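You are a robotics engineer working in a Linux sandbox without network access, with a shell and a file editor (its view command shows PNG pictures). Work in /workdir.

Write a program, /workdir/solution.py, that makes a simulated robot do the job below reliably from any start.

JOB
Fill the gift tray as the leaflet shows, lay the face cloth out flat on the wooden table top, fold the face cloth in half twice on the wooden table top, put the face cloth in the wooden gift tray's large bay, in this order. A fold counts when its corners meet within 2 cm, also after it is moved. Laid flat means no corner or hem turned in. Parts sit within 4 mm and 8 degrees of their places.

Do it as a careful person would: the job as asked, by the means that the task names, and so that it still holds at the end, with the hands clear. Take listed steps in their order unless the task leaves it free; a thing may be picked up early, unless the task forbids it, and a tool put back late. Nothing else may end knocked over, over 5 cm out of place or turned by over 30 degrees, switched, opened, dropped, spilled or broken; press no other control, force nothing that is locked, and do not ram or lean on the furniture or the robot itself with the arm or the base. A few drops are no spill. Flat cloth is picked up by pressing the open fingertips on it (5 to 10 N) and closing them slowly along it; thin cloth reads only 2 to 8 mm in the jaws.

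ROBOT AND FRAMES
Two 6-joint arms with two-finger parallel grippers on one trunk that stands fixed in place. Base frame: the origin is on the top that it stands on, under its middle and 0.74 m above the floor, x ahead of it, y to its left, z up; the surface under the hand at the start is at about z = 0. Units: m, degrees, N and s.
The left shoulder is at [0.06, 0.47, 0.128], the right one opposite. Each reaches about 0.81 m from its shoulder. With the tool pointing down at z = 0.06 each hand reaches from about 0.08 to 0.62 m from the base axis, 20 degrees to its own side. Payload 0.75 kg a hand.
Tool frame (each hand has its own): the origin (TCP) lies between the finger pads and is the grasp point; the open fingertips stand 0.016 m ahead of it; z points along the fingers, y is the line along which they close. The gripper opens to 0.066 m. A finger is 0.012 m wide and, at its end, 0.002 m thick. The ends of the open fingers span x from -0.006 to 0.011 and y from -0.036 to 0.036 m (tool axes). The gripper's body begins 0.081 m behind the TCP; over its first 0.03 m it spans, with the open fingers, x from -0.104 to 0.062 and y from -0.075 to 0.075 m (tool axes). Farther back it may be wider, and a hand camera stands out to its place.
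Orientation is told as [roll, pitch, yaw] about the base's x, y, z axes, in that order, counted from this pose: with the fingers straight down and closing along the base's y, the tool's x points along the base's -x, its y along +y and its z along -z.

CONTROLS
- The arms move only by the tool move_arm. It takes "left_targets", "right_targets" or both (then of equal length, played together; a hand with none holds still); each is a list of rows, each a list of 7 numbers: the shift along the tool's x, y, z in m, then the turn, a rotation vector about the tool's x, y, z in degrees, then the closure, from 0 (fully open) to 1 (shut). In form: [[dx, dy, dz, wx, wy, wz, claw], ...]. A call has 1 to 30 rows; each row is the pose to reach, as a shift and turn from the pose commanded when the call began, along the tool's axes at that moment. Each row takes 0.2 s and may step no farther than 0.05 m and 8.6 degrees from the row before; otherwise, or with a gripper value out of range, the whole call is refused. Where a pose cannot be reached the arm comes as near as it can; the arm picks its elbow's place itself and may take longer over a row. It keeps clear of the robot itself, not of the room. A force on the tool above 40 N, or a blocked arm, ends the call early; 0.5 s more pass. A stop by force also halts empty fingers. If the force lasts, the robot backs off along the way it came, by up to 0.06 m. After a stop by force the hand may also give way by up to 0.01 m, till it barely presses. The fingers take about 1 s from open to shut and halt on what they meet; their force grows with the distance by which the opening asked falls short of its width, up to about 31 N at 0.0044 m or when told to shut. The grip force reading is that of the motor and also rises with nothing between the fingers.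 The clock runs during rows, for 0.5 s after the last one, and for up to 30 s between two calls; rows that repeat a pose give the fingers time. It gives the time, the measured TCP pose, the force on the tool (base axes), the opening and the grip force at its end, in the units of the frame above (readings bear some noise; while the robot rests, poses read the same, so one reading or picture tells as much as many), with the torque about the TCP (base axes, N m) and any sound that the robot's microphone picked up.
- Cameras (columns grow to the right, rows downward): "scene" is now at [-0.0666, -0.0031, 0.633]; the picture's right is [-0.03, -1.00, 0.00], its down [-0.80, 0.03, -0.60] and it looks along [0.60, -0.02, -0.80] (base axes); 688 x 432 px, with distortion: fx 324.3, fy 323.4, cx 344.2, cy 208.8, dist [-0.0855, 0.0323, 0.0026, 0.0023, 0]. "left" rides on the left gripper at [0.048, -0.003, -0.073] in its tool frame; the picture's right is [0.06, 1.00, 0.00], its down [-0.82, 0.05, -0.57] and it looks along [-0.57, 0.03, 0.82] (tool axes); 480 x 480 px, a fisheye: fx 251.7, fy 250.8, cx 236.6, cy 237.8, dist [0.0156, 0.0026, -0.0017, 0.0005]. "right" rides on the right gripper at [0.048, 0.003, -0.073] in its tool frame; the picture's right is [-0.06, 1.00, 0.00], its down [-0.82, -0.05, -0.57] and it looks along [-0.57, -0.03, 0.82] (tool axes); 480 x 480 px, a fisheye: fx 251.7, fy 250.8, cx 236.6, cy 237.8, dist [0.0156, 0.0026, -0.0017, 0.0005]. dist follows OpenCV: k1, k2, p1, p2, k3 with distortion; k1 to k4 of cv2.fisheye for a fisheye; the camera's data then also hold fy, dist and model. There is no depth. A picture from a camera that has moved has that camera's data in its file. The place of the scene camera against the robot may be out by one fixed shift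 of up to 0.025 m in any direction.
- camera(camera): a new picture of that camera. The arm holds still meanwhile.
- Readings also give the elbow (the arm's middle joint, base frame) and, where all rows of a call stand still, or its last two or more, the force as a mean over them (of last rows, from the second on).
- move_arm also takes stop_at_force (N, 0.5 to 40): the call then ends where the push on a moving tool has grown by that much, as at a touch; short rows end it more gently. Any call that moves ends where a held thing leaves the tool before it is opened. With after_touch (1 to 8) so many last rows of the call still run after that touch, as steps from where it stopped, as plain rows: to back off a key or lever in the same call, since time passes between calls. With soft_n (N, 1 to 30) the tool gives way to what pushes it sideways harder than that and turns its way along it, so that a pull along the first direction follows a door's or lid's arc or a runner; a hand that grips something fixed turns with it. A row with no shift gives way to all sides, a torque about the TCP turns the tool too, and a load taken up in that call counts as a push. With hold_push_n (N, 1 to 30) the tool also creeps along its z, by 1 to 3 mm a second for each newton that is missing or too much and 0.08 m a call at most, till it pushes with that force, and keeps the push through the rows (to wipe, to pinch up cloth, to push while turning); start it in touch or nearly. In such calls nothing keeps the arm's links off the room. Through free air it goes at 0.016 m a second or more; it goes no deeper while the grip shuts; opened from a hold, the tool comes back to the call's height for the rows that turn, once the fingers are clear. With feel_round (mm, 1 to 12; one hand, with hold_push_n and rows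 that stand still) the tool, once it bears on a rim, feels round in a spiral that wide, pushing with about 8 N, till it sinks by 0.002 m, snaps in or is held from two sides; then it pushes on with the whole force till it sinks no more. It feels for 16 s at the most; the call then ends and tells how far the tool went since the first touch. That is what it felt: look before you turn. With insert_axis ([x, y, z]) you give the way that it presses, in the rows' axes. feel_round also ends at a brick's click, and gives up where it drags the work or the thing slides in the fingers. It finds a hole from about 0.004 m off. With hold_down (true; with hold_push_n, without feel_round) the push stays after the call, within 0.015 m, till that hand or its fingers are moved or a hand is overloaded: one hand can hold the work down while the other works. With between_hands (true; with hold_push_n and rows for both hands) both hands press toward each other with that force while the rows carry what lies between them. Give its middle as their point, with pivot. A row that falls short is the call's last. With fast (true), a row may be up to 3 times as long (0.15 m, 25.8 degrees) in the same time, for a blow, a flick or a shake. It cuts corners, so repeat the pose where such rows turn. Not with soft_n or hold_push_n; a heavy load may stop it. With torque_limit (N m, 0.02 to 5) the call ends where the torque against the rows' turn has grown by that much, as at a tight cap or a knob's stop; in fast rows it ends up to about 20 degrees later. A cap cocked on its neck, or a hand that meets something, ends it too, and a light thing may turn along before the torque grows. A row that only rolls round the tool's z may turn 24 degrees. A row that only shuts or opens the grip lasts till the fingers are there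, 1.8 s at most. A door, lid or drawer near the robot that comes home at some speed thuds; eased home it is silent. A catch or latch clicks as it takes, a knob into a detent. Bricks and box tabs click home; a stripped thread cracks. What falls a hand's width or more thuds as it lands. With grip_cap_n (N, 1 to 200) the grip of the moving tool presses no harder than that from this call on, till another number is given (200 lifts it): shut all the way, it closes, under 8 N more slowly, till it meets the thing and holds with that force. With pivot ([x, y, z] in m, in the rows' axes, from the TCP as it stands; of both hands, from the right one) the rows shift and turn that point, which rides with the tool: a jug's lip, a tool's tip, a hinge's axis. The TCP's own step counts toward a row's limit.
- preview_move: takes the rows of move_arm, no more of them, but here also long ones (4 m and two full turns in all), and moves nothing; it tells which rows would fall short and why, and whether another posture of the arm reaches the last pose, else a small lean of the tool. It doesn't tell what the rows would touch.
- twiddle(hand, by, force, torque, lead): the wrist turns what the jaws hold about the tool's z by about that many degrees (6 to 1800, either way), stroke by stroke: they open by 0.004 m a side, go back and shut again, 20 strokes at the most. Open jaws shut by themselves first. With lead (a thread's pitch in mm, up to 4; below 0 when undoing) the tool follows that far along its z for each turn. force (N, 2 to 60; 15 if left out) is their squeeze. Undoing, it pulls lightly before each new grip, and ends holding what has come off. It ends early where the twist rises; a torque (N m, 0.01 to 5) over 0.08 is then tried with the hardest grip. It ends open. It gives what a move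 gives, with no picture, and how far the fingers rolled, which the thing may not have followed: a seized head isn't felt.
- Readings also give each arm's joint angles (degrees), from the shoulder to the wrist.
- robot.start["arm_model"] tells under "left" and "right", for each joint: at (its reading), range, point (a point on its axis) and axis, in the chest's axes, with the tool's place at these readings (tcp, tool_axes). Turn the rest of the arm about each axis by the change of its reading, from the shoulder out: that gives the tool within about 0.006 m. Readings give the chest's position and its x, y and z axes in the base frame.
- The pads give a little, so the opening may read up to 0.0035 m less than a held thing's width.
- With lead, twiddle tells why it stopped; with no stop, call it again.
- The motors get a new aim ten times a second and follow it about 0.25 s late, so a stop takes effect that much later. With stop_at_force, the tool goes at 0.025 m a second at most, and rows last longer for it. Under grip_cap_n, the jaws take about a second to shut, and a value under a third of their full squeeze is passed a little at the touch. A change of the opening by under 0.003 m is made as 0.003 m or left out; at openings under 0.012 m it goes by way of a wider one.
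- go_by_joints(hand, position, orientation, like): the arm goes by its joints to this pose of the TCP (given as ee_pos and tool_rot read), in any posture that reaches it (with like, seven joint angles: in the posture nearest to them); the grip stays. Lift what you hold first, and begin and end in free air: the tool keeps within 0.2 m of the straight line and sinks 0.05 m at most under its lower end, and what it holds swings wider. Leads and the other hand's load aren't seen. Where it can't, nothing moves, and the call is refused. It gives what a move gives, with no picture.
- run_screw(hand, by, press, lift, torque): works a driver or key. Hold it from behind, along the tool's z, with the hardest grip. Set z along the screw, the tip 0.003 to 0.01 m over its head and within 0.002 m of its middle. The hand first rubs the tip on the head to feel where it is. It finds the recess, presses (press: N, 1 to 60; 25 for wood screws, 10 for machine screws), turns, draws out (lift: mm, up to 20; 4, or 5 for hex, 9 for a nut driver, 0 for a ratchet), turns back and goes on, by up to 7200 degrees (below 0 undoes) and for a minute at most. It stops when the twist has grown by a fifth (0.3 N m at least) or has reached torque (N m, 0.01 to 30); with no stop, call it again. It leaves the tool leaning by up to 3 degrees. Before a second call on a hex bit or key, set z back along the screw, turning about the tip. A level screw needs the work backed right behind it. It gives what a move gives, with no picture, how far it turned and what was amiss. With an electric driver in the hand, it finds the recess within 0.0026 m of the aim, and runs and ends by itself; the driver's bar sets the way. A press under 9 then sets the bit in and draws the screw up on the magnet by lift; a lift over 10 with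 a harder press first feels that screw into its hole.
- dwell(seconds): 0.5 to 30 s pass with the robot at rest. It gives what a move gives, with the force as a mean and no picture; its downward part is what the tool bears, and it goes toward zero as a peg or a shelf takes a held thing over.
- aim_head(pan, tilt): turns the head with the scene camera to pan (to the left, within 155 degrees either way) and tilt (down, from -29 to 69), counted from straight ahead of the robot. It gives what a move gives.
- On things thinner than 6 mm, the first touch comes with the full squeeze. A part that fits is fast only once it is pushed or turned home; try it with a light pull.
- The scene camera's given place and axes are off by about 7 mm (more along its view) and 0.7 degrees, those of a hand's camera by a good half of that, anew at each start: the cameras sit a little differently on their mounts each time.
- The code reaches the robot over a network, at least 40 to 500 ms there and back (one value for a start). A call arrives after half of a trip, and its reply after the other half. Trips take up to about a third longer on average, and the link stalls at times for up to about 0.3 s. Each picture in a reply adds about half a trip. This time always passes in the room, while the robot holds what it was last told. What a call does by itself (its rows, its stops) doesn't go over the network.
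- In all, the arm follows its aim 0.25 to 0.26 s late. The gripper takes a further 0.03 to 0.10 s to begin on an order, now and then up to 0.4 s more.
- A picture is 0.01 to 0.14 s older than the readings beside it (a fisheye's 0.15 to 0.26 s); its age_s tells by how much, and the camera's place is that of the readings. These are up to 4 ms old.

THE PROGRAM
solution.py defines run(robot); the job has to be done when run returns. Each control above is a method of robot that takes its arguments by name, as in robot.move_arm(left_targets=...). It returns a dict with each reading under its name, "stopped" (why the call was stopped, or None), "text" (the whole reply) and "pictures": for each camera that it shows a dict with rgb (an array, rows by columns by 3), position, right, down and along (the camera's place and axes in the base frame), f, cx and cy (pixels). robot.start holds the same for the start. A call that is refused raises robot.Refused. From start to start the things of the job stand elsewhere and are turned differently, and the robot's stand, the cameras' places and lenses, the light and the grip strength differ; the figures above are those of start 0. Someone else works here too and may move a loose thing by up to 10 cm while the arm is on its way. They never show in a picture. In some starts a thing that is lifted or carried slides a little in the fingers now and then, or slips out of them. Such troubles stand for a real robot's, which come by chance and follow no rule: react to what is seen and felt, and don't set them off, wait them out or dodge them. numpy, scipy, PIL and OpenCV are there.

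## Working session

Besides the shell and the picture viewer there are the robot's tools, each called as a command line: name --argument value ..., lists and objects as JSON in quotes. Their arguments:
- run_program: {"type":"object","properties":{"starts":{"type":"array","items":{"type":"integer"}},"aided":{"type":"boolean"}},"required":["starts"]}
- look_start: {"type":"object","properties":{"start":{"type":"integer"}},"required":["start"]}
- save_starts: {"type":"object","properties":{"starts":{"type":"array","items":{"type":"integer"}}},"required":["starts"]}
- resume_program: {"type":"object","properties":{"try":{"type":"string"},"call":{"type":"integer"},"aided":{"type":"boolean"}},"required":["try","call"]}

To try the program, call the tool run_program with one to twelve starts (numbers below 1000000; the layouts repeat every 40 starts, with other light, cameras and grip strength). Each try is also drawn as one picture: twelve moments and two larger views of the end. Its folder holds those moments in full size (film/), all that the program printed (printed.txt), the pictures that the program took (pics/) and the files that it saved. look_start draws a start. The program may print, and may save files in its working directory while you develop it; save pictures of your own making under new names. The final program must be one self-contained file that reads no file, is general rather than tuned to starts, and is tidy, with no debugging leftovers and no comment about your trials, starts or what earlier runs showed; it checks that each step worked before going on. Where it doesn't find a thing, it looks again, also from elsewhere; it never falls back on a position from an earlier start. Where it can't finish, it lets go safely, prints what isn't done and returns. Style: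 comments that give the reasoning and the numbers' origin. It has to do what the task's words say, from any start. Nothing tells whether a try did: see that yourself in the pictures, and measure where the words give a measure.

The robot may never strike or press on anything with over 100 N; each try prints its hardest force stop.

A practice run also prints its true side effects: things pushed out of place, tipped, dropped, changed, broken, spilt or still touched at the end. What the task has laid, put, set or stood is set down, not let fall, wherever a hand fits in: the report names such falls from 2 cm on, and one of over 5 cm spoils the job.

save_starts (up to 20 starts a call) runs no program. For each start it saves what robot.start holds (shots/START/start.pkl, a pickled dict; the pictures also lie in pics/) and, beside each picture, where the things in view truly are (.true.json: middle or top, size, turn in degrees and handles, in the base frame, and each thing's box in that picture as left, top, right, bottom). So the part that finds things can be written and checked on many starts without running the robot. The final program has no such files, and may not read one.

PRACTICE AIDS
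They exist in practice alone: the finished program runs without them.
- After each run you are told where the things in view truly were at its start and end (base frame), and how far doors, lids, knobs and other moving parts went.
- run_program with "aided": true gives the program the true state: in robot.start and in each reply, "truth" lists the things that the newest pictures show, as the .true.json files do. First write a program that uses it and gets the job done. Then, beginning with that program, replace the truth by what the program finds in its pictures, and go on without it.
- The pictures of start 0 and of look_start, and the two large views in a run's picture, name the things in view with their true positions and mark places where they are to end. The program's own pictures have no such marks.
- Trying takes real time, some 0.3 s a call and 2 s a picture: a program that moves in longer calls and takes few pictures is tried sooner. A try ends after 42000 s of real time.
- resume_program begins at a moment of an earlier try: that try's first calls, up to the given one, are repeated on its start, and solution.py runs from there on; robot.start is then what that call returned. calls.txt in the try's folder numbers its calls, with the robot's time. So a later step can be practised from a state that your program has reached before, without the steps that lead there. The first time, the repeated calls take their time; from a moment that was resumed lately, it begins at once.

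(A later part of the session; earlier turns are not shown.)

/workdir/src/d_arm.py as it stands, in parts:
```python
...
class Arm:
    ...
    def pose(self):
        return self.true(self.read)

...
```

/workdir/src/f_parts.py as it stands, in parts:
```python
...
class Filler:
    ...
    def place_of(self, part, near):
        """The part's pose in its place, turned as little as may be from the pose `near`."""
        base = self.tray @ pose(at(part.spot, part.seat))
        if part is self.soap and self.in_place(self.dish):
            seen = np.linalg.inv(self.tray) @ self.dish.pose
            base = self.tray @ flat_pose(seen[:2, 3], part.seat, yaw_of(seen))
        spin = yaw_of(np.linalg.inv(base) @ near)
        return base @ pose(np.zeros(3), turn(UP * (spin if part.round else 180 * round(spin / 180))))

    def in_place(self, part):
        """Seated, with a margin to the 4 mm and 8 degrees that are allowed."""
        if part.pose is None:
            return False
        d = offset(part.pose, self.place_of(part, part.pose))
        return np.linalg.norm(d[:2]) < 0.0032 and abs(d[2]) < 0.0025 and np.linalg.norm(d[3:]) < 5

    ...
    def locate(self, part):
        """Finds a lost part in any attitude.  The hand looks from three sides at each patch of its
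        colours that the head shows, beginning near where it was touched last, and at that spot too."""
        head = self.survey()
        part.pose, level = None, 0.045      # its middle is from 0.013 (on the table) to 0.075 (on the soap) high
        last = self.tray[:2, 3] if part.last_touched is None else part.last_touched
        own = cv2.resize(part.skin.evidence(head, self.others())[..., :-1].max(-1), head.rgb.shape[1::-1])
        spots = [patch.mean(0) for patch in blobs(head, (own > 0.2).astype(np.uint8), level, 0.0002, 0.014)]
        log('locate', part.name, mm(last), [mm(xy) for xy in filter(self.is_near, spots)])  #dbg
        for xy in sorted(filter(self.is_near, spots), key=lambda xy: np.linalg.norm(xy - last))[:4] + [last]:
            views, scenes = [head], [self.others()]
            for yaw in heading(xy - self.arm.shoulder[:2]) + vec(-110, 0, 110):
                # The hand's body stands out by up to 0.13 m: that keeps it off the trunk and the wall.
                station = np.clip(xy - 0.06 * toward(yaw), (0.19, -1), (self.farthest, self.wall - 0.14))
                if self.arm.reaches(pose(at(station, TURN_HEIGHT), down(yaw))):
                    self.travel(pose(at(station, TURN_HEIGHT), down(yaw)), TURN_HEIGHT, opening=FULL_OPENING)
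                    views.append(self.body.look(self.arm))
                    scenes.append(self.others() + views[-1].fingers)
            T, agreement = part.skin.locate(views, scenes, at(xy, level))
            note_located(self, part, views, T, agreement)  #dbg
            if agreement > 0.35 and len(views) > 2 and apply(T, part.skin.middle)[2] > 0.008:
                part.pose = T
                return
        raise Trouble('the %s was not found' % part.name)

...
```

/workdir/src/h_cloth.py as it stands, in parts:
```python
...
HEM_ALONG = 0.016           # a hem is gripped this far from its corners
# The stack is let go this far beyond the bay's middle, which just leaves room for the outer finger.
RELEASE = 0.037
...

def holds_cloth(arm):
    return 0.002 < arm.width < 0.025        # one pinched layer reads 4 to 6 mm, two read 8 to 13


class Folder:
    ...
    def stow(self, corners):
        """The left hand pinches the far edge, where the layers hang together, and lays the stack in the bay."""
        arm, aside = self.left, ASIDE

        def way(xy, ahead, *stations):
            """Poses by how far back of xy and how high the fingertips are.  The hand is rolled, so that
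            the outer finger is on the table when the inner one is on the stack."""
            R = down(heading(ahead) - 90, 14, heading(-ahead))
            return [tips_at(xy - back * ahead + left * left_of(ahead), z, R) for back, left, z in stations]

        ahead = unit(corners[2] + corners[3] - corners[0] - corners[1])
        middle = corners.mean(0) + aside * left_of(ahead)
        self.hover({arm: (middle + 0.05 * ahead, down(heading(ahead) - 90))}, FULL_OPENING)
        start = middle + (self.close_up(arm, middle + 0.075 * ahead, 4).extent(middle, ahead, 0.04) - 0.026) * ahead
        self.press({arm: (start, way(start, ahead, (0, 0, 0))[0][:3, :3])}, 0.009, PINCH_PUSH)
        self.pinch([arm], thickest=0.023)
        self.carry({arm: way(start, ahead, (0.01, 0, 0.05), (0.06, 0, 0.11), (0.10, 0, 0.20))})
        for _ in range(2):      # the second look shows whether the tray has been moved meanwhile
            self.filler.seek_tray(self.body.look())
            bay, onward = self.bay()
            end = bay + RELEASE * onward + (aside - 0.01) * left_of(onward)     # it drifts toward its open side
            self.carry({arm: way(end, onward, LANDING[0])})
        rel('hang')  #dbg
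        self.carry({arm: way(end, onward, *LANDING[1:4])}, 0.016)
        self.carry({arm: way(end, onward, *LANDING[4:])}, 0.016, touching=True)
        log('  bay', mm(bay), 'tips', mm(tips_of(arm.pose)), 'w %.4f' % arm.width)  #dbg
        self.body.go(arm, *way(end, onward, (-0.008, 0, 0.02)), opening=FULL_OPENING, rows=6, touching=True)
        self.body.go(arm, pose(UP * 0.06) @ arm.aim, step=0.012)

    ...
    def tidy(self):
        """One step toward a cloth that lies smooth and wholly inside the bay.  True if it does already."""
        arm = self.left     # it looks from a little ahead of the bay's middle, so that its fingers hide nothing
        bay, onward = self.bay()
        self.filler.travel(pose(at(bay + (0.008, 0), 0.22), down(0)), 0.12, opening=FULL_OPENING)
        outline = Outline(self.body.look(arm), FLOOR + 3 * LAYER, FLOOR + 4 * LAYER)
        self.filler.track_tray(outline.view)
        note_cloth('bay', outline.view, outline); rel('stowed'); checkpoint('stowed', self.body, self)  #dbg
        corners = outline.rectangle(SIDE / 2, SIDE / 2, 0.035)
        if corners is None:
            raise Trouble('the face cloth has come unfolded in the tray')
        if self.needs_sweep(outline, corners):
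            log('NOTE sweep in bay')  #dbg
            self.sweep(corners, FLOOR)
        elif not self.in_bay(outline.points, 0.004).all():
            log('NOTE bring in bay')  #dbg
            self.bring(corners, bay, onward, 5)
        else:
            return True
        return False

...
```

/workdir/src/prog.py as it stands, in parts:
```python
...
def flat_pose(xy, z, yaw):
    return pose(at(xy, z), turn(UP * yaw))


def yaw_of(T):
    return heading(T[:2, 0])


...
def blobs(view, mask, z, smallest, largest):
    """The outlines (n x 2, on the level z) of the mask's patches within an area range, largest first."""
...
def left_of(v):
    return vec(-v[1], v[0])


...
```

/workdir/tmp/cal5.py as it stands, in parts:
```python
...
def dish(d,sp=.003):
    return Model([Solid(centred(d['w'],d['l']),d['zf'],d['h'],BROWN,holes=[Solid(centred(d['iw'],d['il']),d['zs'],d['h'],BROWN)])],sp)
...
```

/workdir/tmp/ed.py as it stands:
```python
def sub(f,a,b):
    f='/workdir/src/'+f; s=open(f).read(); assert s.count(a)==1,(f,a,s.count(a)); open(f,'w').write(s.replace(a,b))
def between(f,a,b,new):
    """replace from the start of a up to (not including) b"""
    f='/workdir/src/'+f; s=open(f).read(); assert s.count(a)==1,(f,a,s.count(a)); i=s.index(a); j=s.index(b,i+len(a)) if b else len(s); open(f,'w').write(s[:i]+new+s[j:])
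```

```bash
cd /workdir; cat runs/086_start25/log.txt | cut -c1-160; grep -h "PARTS" runs/0{66,70,81}*/log.txt | cut -c11-; grep -h "RESULT soap \[\|RESULT soap dish\|INSPECT soap" runs/081_start3[0-8]/log.txt | cut -c11-
```

```text
  0   0.0 EXP sweep(robot,'081_start25')
465 912.9    l rejoin aim [310.0 600.0 240.0] err [-0.3 0.9 3.3](0.1 -0.6 -0.6) w 0.0463 
466 914.3    r rejoin aim [330.0 -520.0 260.0] err [0.5 -0.5 0.8](0.1 -0.2 0.2) w 0.0659 
467 914.3   see over area 0.0207 c0[153.9 -66.6] c3[137.5 16.8] c2[5.7 0.7] c0[7.8 -79.4] | true [[154, 2, 50], [149, 70, 16], [150, 75, 11], [155, 67, 3]] 0.26
467 914.3 REL end [[-1, -65, 47], [-6, 3, 13], [-5, 8, 8]] [155.0 67.0 3.0] max 73 top 0.052 0.26
467 914.3   rectangle [147.7 145.4 145.3 137.3] stray [2.2 2.7 1.1 1.8] [156.1 71.5] 92
467 914.3   rolled 0.22
468 921.5    l 24 aim [227.6 -39.3 49.0] err [3.9 1.2 0.7](-0.3 -0.3 -0.6) w 0.0405 
469 922.9    l 1 aim [227.6 -39.3 49.0] err [-0.2 1.5 -1.1](0.2 0.3 -0.2) w 0.0405 
470 926.7    l 14 aim [224.3 65.6 106.0] err [0.4 -2.2 -3.9](0.6 0.1 -0.0) w 0.0405 
471 930.7    l 15 aim [310.0 600.0 240.0] err [-0.9 -0.1 1.2](-0.3 -0.3 -0.2) w 0.0405 
472 932.0    l rejoin aim [310.0 600.0 240.0] err [3.1 0.0 0.7](0.1 -0.3 0.2) w 0.0405 
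473 932.0   see over area 0.0208 c0[156.9 -126.6] c3[141.4 17.2] c2[6.7 0.9] c0[11.0 -139.4] | true [[151, 62, 23], [148, 70, 15], [149, 75, 9], [155, 67, 3]] 0
473 932.0 REL end [[-4, -5, 20], [-7, 3, 12], [-6, 8, 6]] [155.0 67.0 3.0] max 13 top 0.041 0.26
473 932.0   rectangle [147.7 144.2 145.8 139.8] stray [3.2 2.9 1.1 1.7] [156.2 71.3] 92
473 932.0   rolled 0.03
PARTS  dish [1 -1.3 22] y0 t0 soap [2 -1.3 45] y0 t0 tin [1 -1 23] y-26 t0
PARTS  dish [0.3 -0.8 22] y0 t0 soap [0.3 -0.8 45] y0 t0 tin [-0.9 0.5 23] y25 t0
PARTS  dish [-0 -0.3 22] y0 t0 soap [-1 -1.3 45] y0 t0 tin [-0 -0 23] y-27 t0
PARTS  dish [-0 0.7 22] y0 t0 soap [-0 -1.3 45] y0 t0 tin [-0 -0 23] y76 t0
PARTS  dish [-1 -1.3 22] y0 t0 soap [-1 -1.3 45] y0 t0 tin [-1 0 23] y62 t0
PARTS  dish [-0.6 -1.6 22] y0 t0 soap [-0.6 -0.6 45] y1 t0 tin [-0 0.7 23] y-73 t0
PARTS  dish [-0.2 -0.8 22] y0 t0 soap [1.9 -1.7 45] y0 t0 tin [23 229.4 23] y-87 t88
PARTS  dish [-0 0.7 22] y0 t0 soap [-0 -0.3 45] y0 t0 tin [-0 1 23] y-8 t0
PARTS  dish [-105.4 41.6 35] y-1 t25 soap [-104.1 139.7 21] y1 t0 tin [-36.1 234.1 25] y50 t0
PARTS  dish [-2 -0.3 22] y0 t0 soap [-3 -0.3 45] y0 t0 tin [-0 -0 23] y-2 t0
PARTS  dish [-0.6 2.3 22] y0 t0 soap [-0.6 3.3 45] y1 t0 tin [-0.8 1.5 23] y78 t0
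PARTS  dish [-0.6 0.4 22] y1 t0 soap [-0.6 -0.6 45] y1 t0 tin [1 -0.2 23] y59 t0
PARTS  dish [1.3 0.2 22] y-1 t0 soap [1.3 -1.8 45] y0 t0 tin [1.1 -0.6 23] y25 t0
PARTS  dish [-0 -1.3 22] y0 t0 soap [-0 -3.3 45] y0 t0 tin [-0 -1 23] y61 t0
PARTS  dish [-0.4 -1 22] y-1 t0 soap [0.6 -0.1 45] y0 t0 tin [0 -0.8 23] y64 t0
PARTS  dish [0 -2.3 22] y0 t0 soap [1 -3.3 45] y0 t0 tin [1 -1 23] y63 t0
PARTS  dish [0.4 -0.5 22] y0 t0 soap [0.4 -1.5 45] y1 t0 tin [-0 0.7 23] y-69 t0
PARTS  dish [0.4 -1.5 22] y-1 t0 soap [1.4 -1.5 45] y-1 t0 tin [-1 -1.3 23] y64 t0
PARTS  dish [-1.6 -0.6 22] y0 t0 soap [-1.6 -1.6 45] y0 t0 tin [-1 -0.3 23] y62 t0
PARTS  dish [-1 -0.3 22] y0 t0 soap [0 -2.3 45] y0 t0 tin [0 -1 23] y-30 t0
PARTS  dish [0.3 0.2 22] y1 t0 soap [0.4 1.2 45] y1 t0 tin [1.1 -0.6 23] y82 t0
PARTS  dish [0.4 0.5 22] y0 t0 soap [-0.6 -0.6 45] y0 t0 tin [1 -0.2 23] y-4 t0
0 PARTS  dish [0.8 1.2 22] y1 t0 soap [-0.2 0.2 45] y1 t0 tin [0 -0.5 23] y9 t0
PARTS  dish [1 -0.3 22] y0 t0 soap [-0 -1.3 45] y0 t0 tin [1 -0 23] y78 t0
 PARTS  dish [0.4 1.5 22] y0 t0 soap [1.4 1.5 45] y1 t0 tin [-0 0.7 23] y31 t0
PARTS  dish [-0 -0.3 22] y0 t0 soap [1 -0.3 45] y0 t0 tin [-0 -0 23] y-16 t0
PARTS  dish [-1 -0.3 22] y0 t0 soap [-2 -0.3 45] y0 t0 tin [1 -0 23] y3 t0
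PARTS  dish [0.6 -1.1 22] y-1 t0 soap [1.6 -2.1 45] y-1 t0 tin [0 0.2 23] y-11 t0
PARTS  dish [-1 0.7 22] y1 t0 soap [-0 -0.3 45] y1 t0 tin [-0 1 23] y8 t0
PARTS  dish [-0.6 -1.6 22] y0 t0 soap [-0.6 -2.6 45] y0 t0 tin [-1 -0.3 23] y-70 t0
PARTS  dish [-1 -0.3 22] y0 t0 soap [-1 -2.3 45] y0 t0 tin [-0 -1 23] y-38 t0
PARTS  dish [1 -0.3 22] y0 t0 soap [2 -2.3 45] y0 t0 tin [-1 0 23] y-46 t0
PARTS  dish [-1 -1.3 22] y0 t0 soap [-2 -3.3 45] y0 t0 tin [-0 -0 23] y4 t0
PARTS  dish [1 -0.3 22] y0 t0 soap [1 -1.3 45] y0 t0 tin [-1 -0 23] y-62 t0
PARTS  dish [0.2 -0 22] y0 t0 soap [-0.7 -1.1 45] y0 t0 tin [1.1 0.2 23] y-23 t0
PARTS  dish [-0 -0.3 22] y0 t0 soap [1 -1.3 45] y0 t0 tin [-1 -0 23] y56 t0
RESULT soap dish [-0.5 0.6 0.3](0.4 0.5 0.3)
RESULT soap [-0.2 -1.2 1.0](-0.6 0.3 -0.1)
INSPECT soap [0.5 -1.8 1.1](-1.3 -2.4 0.2)
INSPECT soap [0.6 -1.6 1.5](-1.4 -2.7 0.4)
RESULT soap dish [-1.5 0.5 0.4](-0.5 0.3 -0.1)
RESULT soap [-0.3 -0.1 0.8](0.4 0.4 0.0)
INSPECT soap [0.2 -1.3 0.4](-0.5 -2.4 0.0)
INSPECT soap [-0.2 -1.3 0.1](-0.3 -1.5 -0.1)
RESULT soap dish None
RESULT soap dish [0.2 0.3 0.5](0.0 0.5 0.0)
RESULT soap [-1.4 0.1 0.5](-0.5 -0.0 -0.2)
INSPECT soap [-0.5 -0.3 0.7](-0.4 -2.2 0.1)
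RESULT soap dish [-0.8 -0.2 1.3](0.2 0.4 -0.1)
RESULT soap [-0.2 -1.3 0.7](-0.1 0.5 -0.1)
INSPECT soap [0.6 -2.7 -0.4](-0.6 -1.8 0.0)
INSPECT soap [-0.3 -2.0 0.4](-0.2 -0.8 -0.0)
RESULT soap dish [-2.0 1.1 1.3](-0.0 0.1 0.0)
RESULT soap [0.1 0.6 0.4](-0.0 0.5 0.0)
INSPECT soap [1.1 -0.7 -1.1](-0.5 -2.1 0.1)
INSPECT soap [0.6 -0.7 -1.0](-0.9 -1.4 0.2)
RESULT soap dish [-0.7 -0.8 0.5](0.2 -0.0 -0.2)
RESULT soap [-0.4 0.1 0.8](0.1 0.3 -0.1)
INSPECT soap [0.3 -0.8 1.3](-0.3 -2.9 -0.0)
INSPECT soap [-0.1 -1.0 0.6](-1.3 -1.7 0.3)
RESULT soap dish [-0.6 0.0 0.9](0.4 -0.8 -0.0)
RESULT soap [0.6 0.4 0.2](0.0 1.6 0.2)
INSPECT soap [0.9 -0.5 0.2](0.1 -2.1 0.6)
INSPECT soap [0.8 -0.5 0.3](-0.4 -1.9 0.5)
RESULT soap dish [-0.4 -0.4 0.4](0.3 0.7 0.3)
RESULT soap [-0.2 -0.2 0.5](-0.1 0.1 0.2)
INSPECT soap [-0.6 -0.9 0.8](-0.9 -0.7 -0.1)
INSPECT soap [0.3 -1.2 0.6](-1.2 -2.3 0.3)
```

```bash
cd /workdir; sed -n '/RESULT soap dish/,/plan turn/p' runs/081_start25/log.txt | cut -c1-150 | head -70
```

```text
 87 151.3 RESULT soap dish [0.1 -0.7 0.5](0.4 -0.0 -0.1)
 88 155.0    l 7 aim [495.5 397.9 96.5] err [-4.3 1.1 -7.1](0.0 0.9 0.2) w 0.0552 
 90 156.6    see soap 0.96 104 [-5.3 -5.9 7.4](-2.1 -0.5 -0.5) tilt 0.3
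 91 158.7    l 1 aim [489.7 393.2 62.9] err [2.6 -1.5 -0.4](-0.2 0.0 0.3) w 0.0552 
 92 159.9    l 1 aim [489.7 393.2 62.9] err [-0.9 -0.7 -4.5](0.1 0.5 -0.2) w 0.0552 
 93 161.2    l 1 aim [489.7 393.2 62.9] err [-1.1 0.3 -2.5](0.1 0.4 -0.2) w 0.0552 
 94 162.4    l 1 aim [489.7 393.2 62.9] err [-1.4 1.2 0.3](0.2 0.2 0.3) w 0.0552 
 95 163.7    l 1 aim [489.7 393.2 62.9] err [0.1 0.2 0.9](0.0 -0.3 -0.3) w 0.0552 
 97 165.2    see soap 0.93 113 [0.4 0.3 -0.6](0.6 -0.7 -0.0) tilt 1.1
 98 168.3    l 5 aim [489.9 393.1 38.3] err [2.7 0.2 4.6](-0.4 -0.8 -0.2) w 0.0552 
100 172.6   STOP stopped in row 5 (left hand): the held thing left the tool; the commanded pose is now the measured one
100 172.6    l 11 aim [466.1 373.9 98.0] err [108.5 84.5 -1.1](0.6 -0.1 -0.1) w 0.0202 slip
100 172.6 RESULT soap None
101 175.7    l 10 aim [310.0 600.0 240.0] err [-0.7 -1.1 3.6](-0.0 -1.0 0.4) w 0.0006 
102 177.2    l rejoin aim [310.0 600.0 240.0] err [-0.6 1.0 0.9](0.5 0.0 -0.1) w 0.0006 
103 178.5    l rejoin aim [310.0 600.0 240.0] err [-0.5 0.9 0.9](0.5 0.0 0.2) w 0.0006 
104 178.5    seek tray 0.68 [0.6 -0.4 -0.6](0.0 0.0 -0.1)
104 178.5 wall 0.736
104 178.5 find soap 0.95 [489.4 398.0 3.6]
104 178.5 find tin 0.75 [492.0 313.6 6.1]
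104 178.5 locate soap [467.6 374.1] ['[418.2 476.2]', '[415.0 297.1]']
105 186.8    l 23 aim [458.1 338.8 125.0] err [-1.2 -1.4 -2.1](-0.1 -0.1 0.0) w 0.0659 
108 193.9    l 19 aim [361.0 323.3 125.0] err [3.1 0.6 0.3](-0.0 -0.6 -0.3) w 0.0659 
111 201.3    l 19 aim [408.7 237.4 125.0] err [-1.7 -3.9 0.7](-0.2 0.0 0.1) w 0.0659 
113 202.9     print 0.105 facing 0.65 clear 0.00
113 202.9     print 0.288 facing 0.95 clear 0.00
113 202.9     print 0.234 facing 0.86 clear 0.00
113 202.9 LOCATED soap 0.00 4 [381.0 303.5 -15.1] tilt 165 /0 err [-104.6 -91.3 -36.1]
114 216.2    l 30 aim [436.7 523.1 125.0] err [-0.2 1.7 -0.7](0.4 0.3 0.5) w 0.0659 
115 217.6    l 2 aim [437.7 533.0 125.0] err [0.6 0.5 -0.0](0.4 0.1 0.2) w 0.0659 
118 224.7    l 19 aim [358.2 475.2 125.0] err [3.7 -1.0 2.1](-0.1 -0.7 -0.1) w 0.0659 
121 231.9    l 19 aim [439.7 420.2 125.0] err [-3.0 0.9 -1.2](0.3 0.3 -0.5) w 0.0659 
123 233.4     print 0.010 facing 0.17 clear 0.00
123 233.4     print 0.010 facing 0.30 clear 0.00
123 233.4     print 0.009 facing 0.80 clear 0.00
123 233.4 LOCATED soap 0.00 4 [365.4 501.2 -27.5] tilt 69 /0 err [-120.2 106.4 -48.5]
124 246.8    l 30 aim [484.5 423.4 125.0] err [-0.1 -0.7 0.4](-0.3 0.4 0.6) w 0.0659 
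125 249.7    l 9 aim [496.9 424.2 125.0] err [-0.2 -0.5 -1.5](-0.2 0.4 0.5) w 0.0659 
128 256.9    l 19 aim [409.2 387.8 125.0] err [0.7 0.5 -1.1](0.2 -0.3 -0.4) w 0.0659 
131 264.3    l 19 aim [474.7 314.5 125.0] err [0.8 0.4 -1.0](-0.0 0.2 0.1) w 0.0659 
133 265.9     print 0.120 facing 0.92 clear 1.00
133 265.9     print 0.122 facing 0.78 clear 1.00
133 265.9     print 0.125 facing 0.74 clear 1.00
133 265.9 LOCATED soap 0.81 4 [485.5 394.4 25.0] tilt 4 /0 err [-0.1 -0.3 4.0]
134 276.5    l 17 aim [484.4 395.5 107.2] err [2.4 -0.6 -0.5](-0.1 0.2 0.4) w 0.0552 
136 278.0    see soap 1.00 106 [0.4 -0.1 -3.4](2.9 -0.8 -0.0) tilt 0.6
137 280.3    l 2 aim [484.3 394.0 62.8] err [1.4 0.7 4.1](-0.1 -0.3 -0.3) w 0.0552 
138 281.5    l 1 aim [484.3 394.0 62.8] err [0.5 -0.4 -0.4](0.0 -0.3 -0.2) w 0.0552 
140 283.1    see soap 0.89 109 [0.5 0.5 0.3](0.3 -1.1 -0.0) tilt 1.4
141 286.3    l 5 aim [484.3 394.1 39.1] err [-1.4 -1.8 -1.8](-0.2 -0.0 -0.1) w 0.0552 
143 291.5   STOP stopped in row 8 (left hand): the held thing left the tool; the commanded pose is now the measured one
143 291.5    l 11 aim [395.0 323.3 88.5] err [42.5 34.4 -2.8](0.3 -0.4 -0.3) w 0.0204 slip
143 291.5 RESULT soap None
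144 294.6    l 10 aim [310.0 600.0 240.0] err [-0.0 -3.7 -3.0](0.1 -0.5 0.2) w 0.0000 
145 295.9    l rejoin aim [310.0 600.0 240.0] err [-1.9 0.4 -3.6](0.5 0.6 0.2) w 0.0000 
146 297.2    l rejoin aim [310.0 600.0 240.0] err [-1.7 -0.0 -3.7](0.3 0.5 0.2) w 0.0000 
147 297.2    seek tray 0.65 [-0.3 0.0 0.0](0.0 -0.0 0.0)
147 297.2 wall 0.736
147 297.2 find soap 0.79 [470.5 383.7 6.3]
147 297.2 find tin 0.78 [492.6 314.0 5.4]
147 297.2 locate soap [396.3 323.4] ['[417.4 476.2]', '[416.3 406.3]', '[458.9 293.0]']
148 306.0    l 23 aim [496.9 336.2 125.0] err [-3.3 0.3 -4.9](0.4 0.5 0.2) w 0.0659 
151 313.3    l 19 aim [404.1 317.4 125.0] err [1.7 -1.8 -0.5](-0.1 -0.6 -0.2) w 0.0659 
154 320.3    l 19 aim [454.8 233.2 125.0] err [0.8 -1.8 1.1](-0.1 0.2 -0.1) w 0.0659 
156 321.9     print 0.125 facing 0.89 clear 1.00
156 321.9     print 0.062 facing 0.32 clear 0.01
156 321.9     print 0.115 facing 0.68 clear 1.00
156 321.9 LOCATED soap 0.84 4 [465.0 370.8 32.4] tilt 41 /39 err [1.7 0.0 0.4]
156 321.9 plan turn soap cost 0.96+15.09 tilt 41 tool tilt 61 w 0.043 end lean 49 [0.26 0.03]
```

```bash
cd /workdir/tmp; python3 - <<'E'
from ed import *
between('h_cloth.py','# The stack is let go this far','def holds_cloth','''RELEASE = 0.037             # the stack is let go this far beyond the bay's middle: the outer finger just has room
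ASIDE = 0.022               # it is gripped this far from its middle toward its open side, which would sag most
# The way there: the fingertips' distance back from that spot and to its left, and their height.  The stack hangs
# 0.11 m, and its lowest layer fans out onward and would tuck under.  So it comes in low over the tray's near left
# corner, whose two walls comb that layer back and outward, and is then dragged onto the floor.
LANDING = ((0.155, 0.09, 0.20), (0.155, 0.09, 0.124), (0.125, 0.01, 0.11), (0.08, -0.025, 0.09),
           (0.031, -0.01, 0.05), (0.008, 0, 0.026), (0, 0, 0.018))


''')
sub('h_cloth.py',"        arm, aside = self.left, ASIDE\n","        arm = self.left\n")
sub('h_cloth.py',"corners.mean(0) + aside *","corners.mean(0) + ASIDE *")
sub('h_cloth.py',"(aside - 0.01) * left_of(onward)","(ASIDE - 0.01) * left_of(onward)")
sub('f_parts.py','''        if part is self.soap and self.in_place(self.dish):
            seen = np.linalg.inv(self.tray) @ self.dish.pose
            base = self.tray @ flat_pose(seen[:2, 3], part.seat, yaw_of(seen))
''','''        if part is self.soap and self.in_place(self.dish):      # half way to the dish, lest both plays add up
            seen = np.linalg.inv(self.tray) @ self.dish.pose
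            base = self.tray @ flat_pose((seen[:2, 3] + part.spot) / 2, part.seat, yaw_of(seen))
''')
sub('f_parts.py','''        part.pose, level = None, 0.045 ''','''        spots = [] if part.pose is None else [part.pose[:2, 3]]
        part.pose, level = None, 0.045 ''')
sub('f_parts.py',"        spots = [patch.mean(0) for patch in blobs(head","        spots += [patch.mean(0) for patch in blobs(head")
E
cd ..; python3 build.py dev
```

```text
(no output)
```

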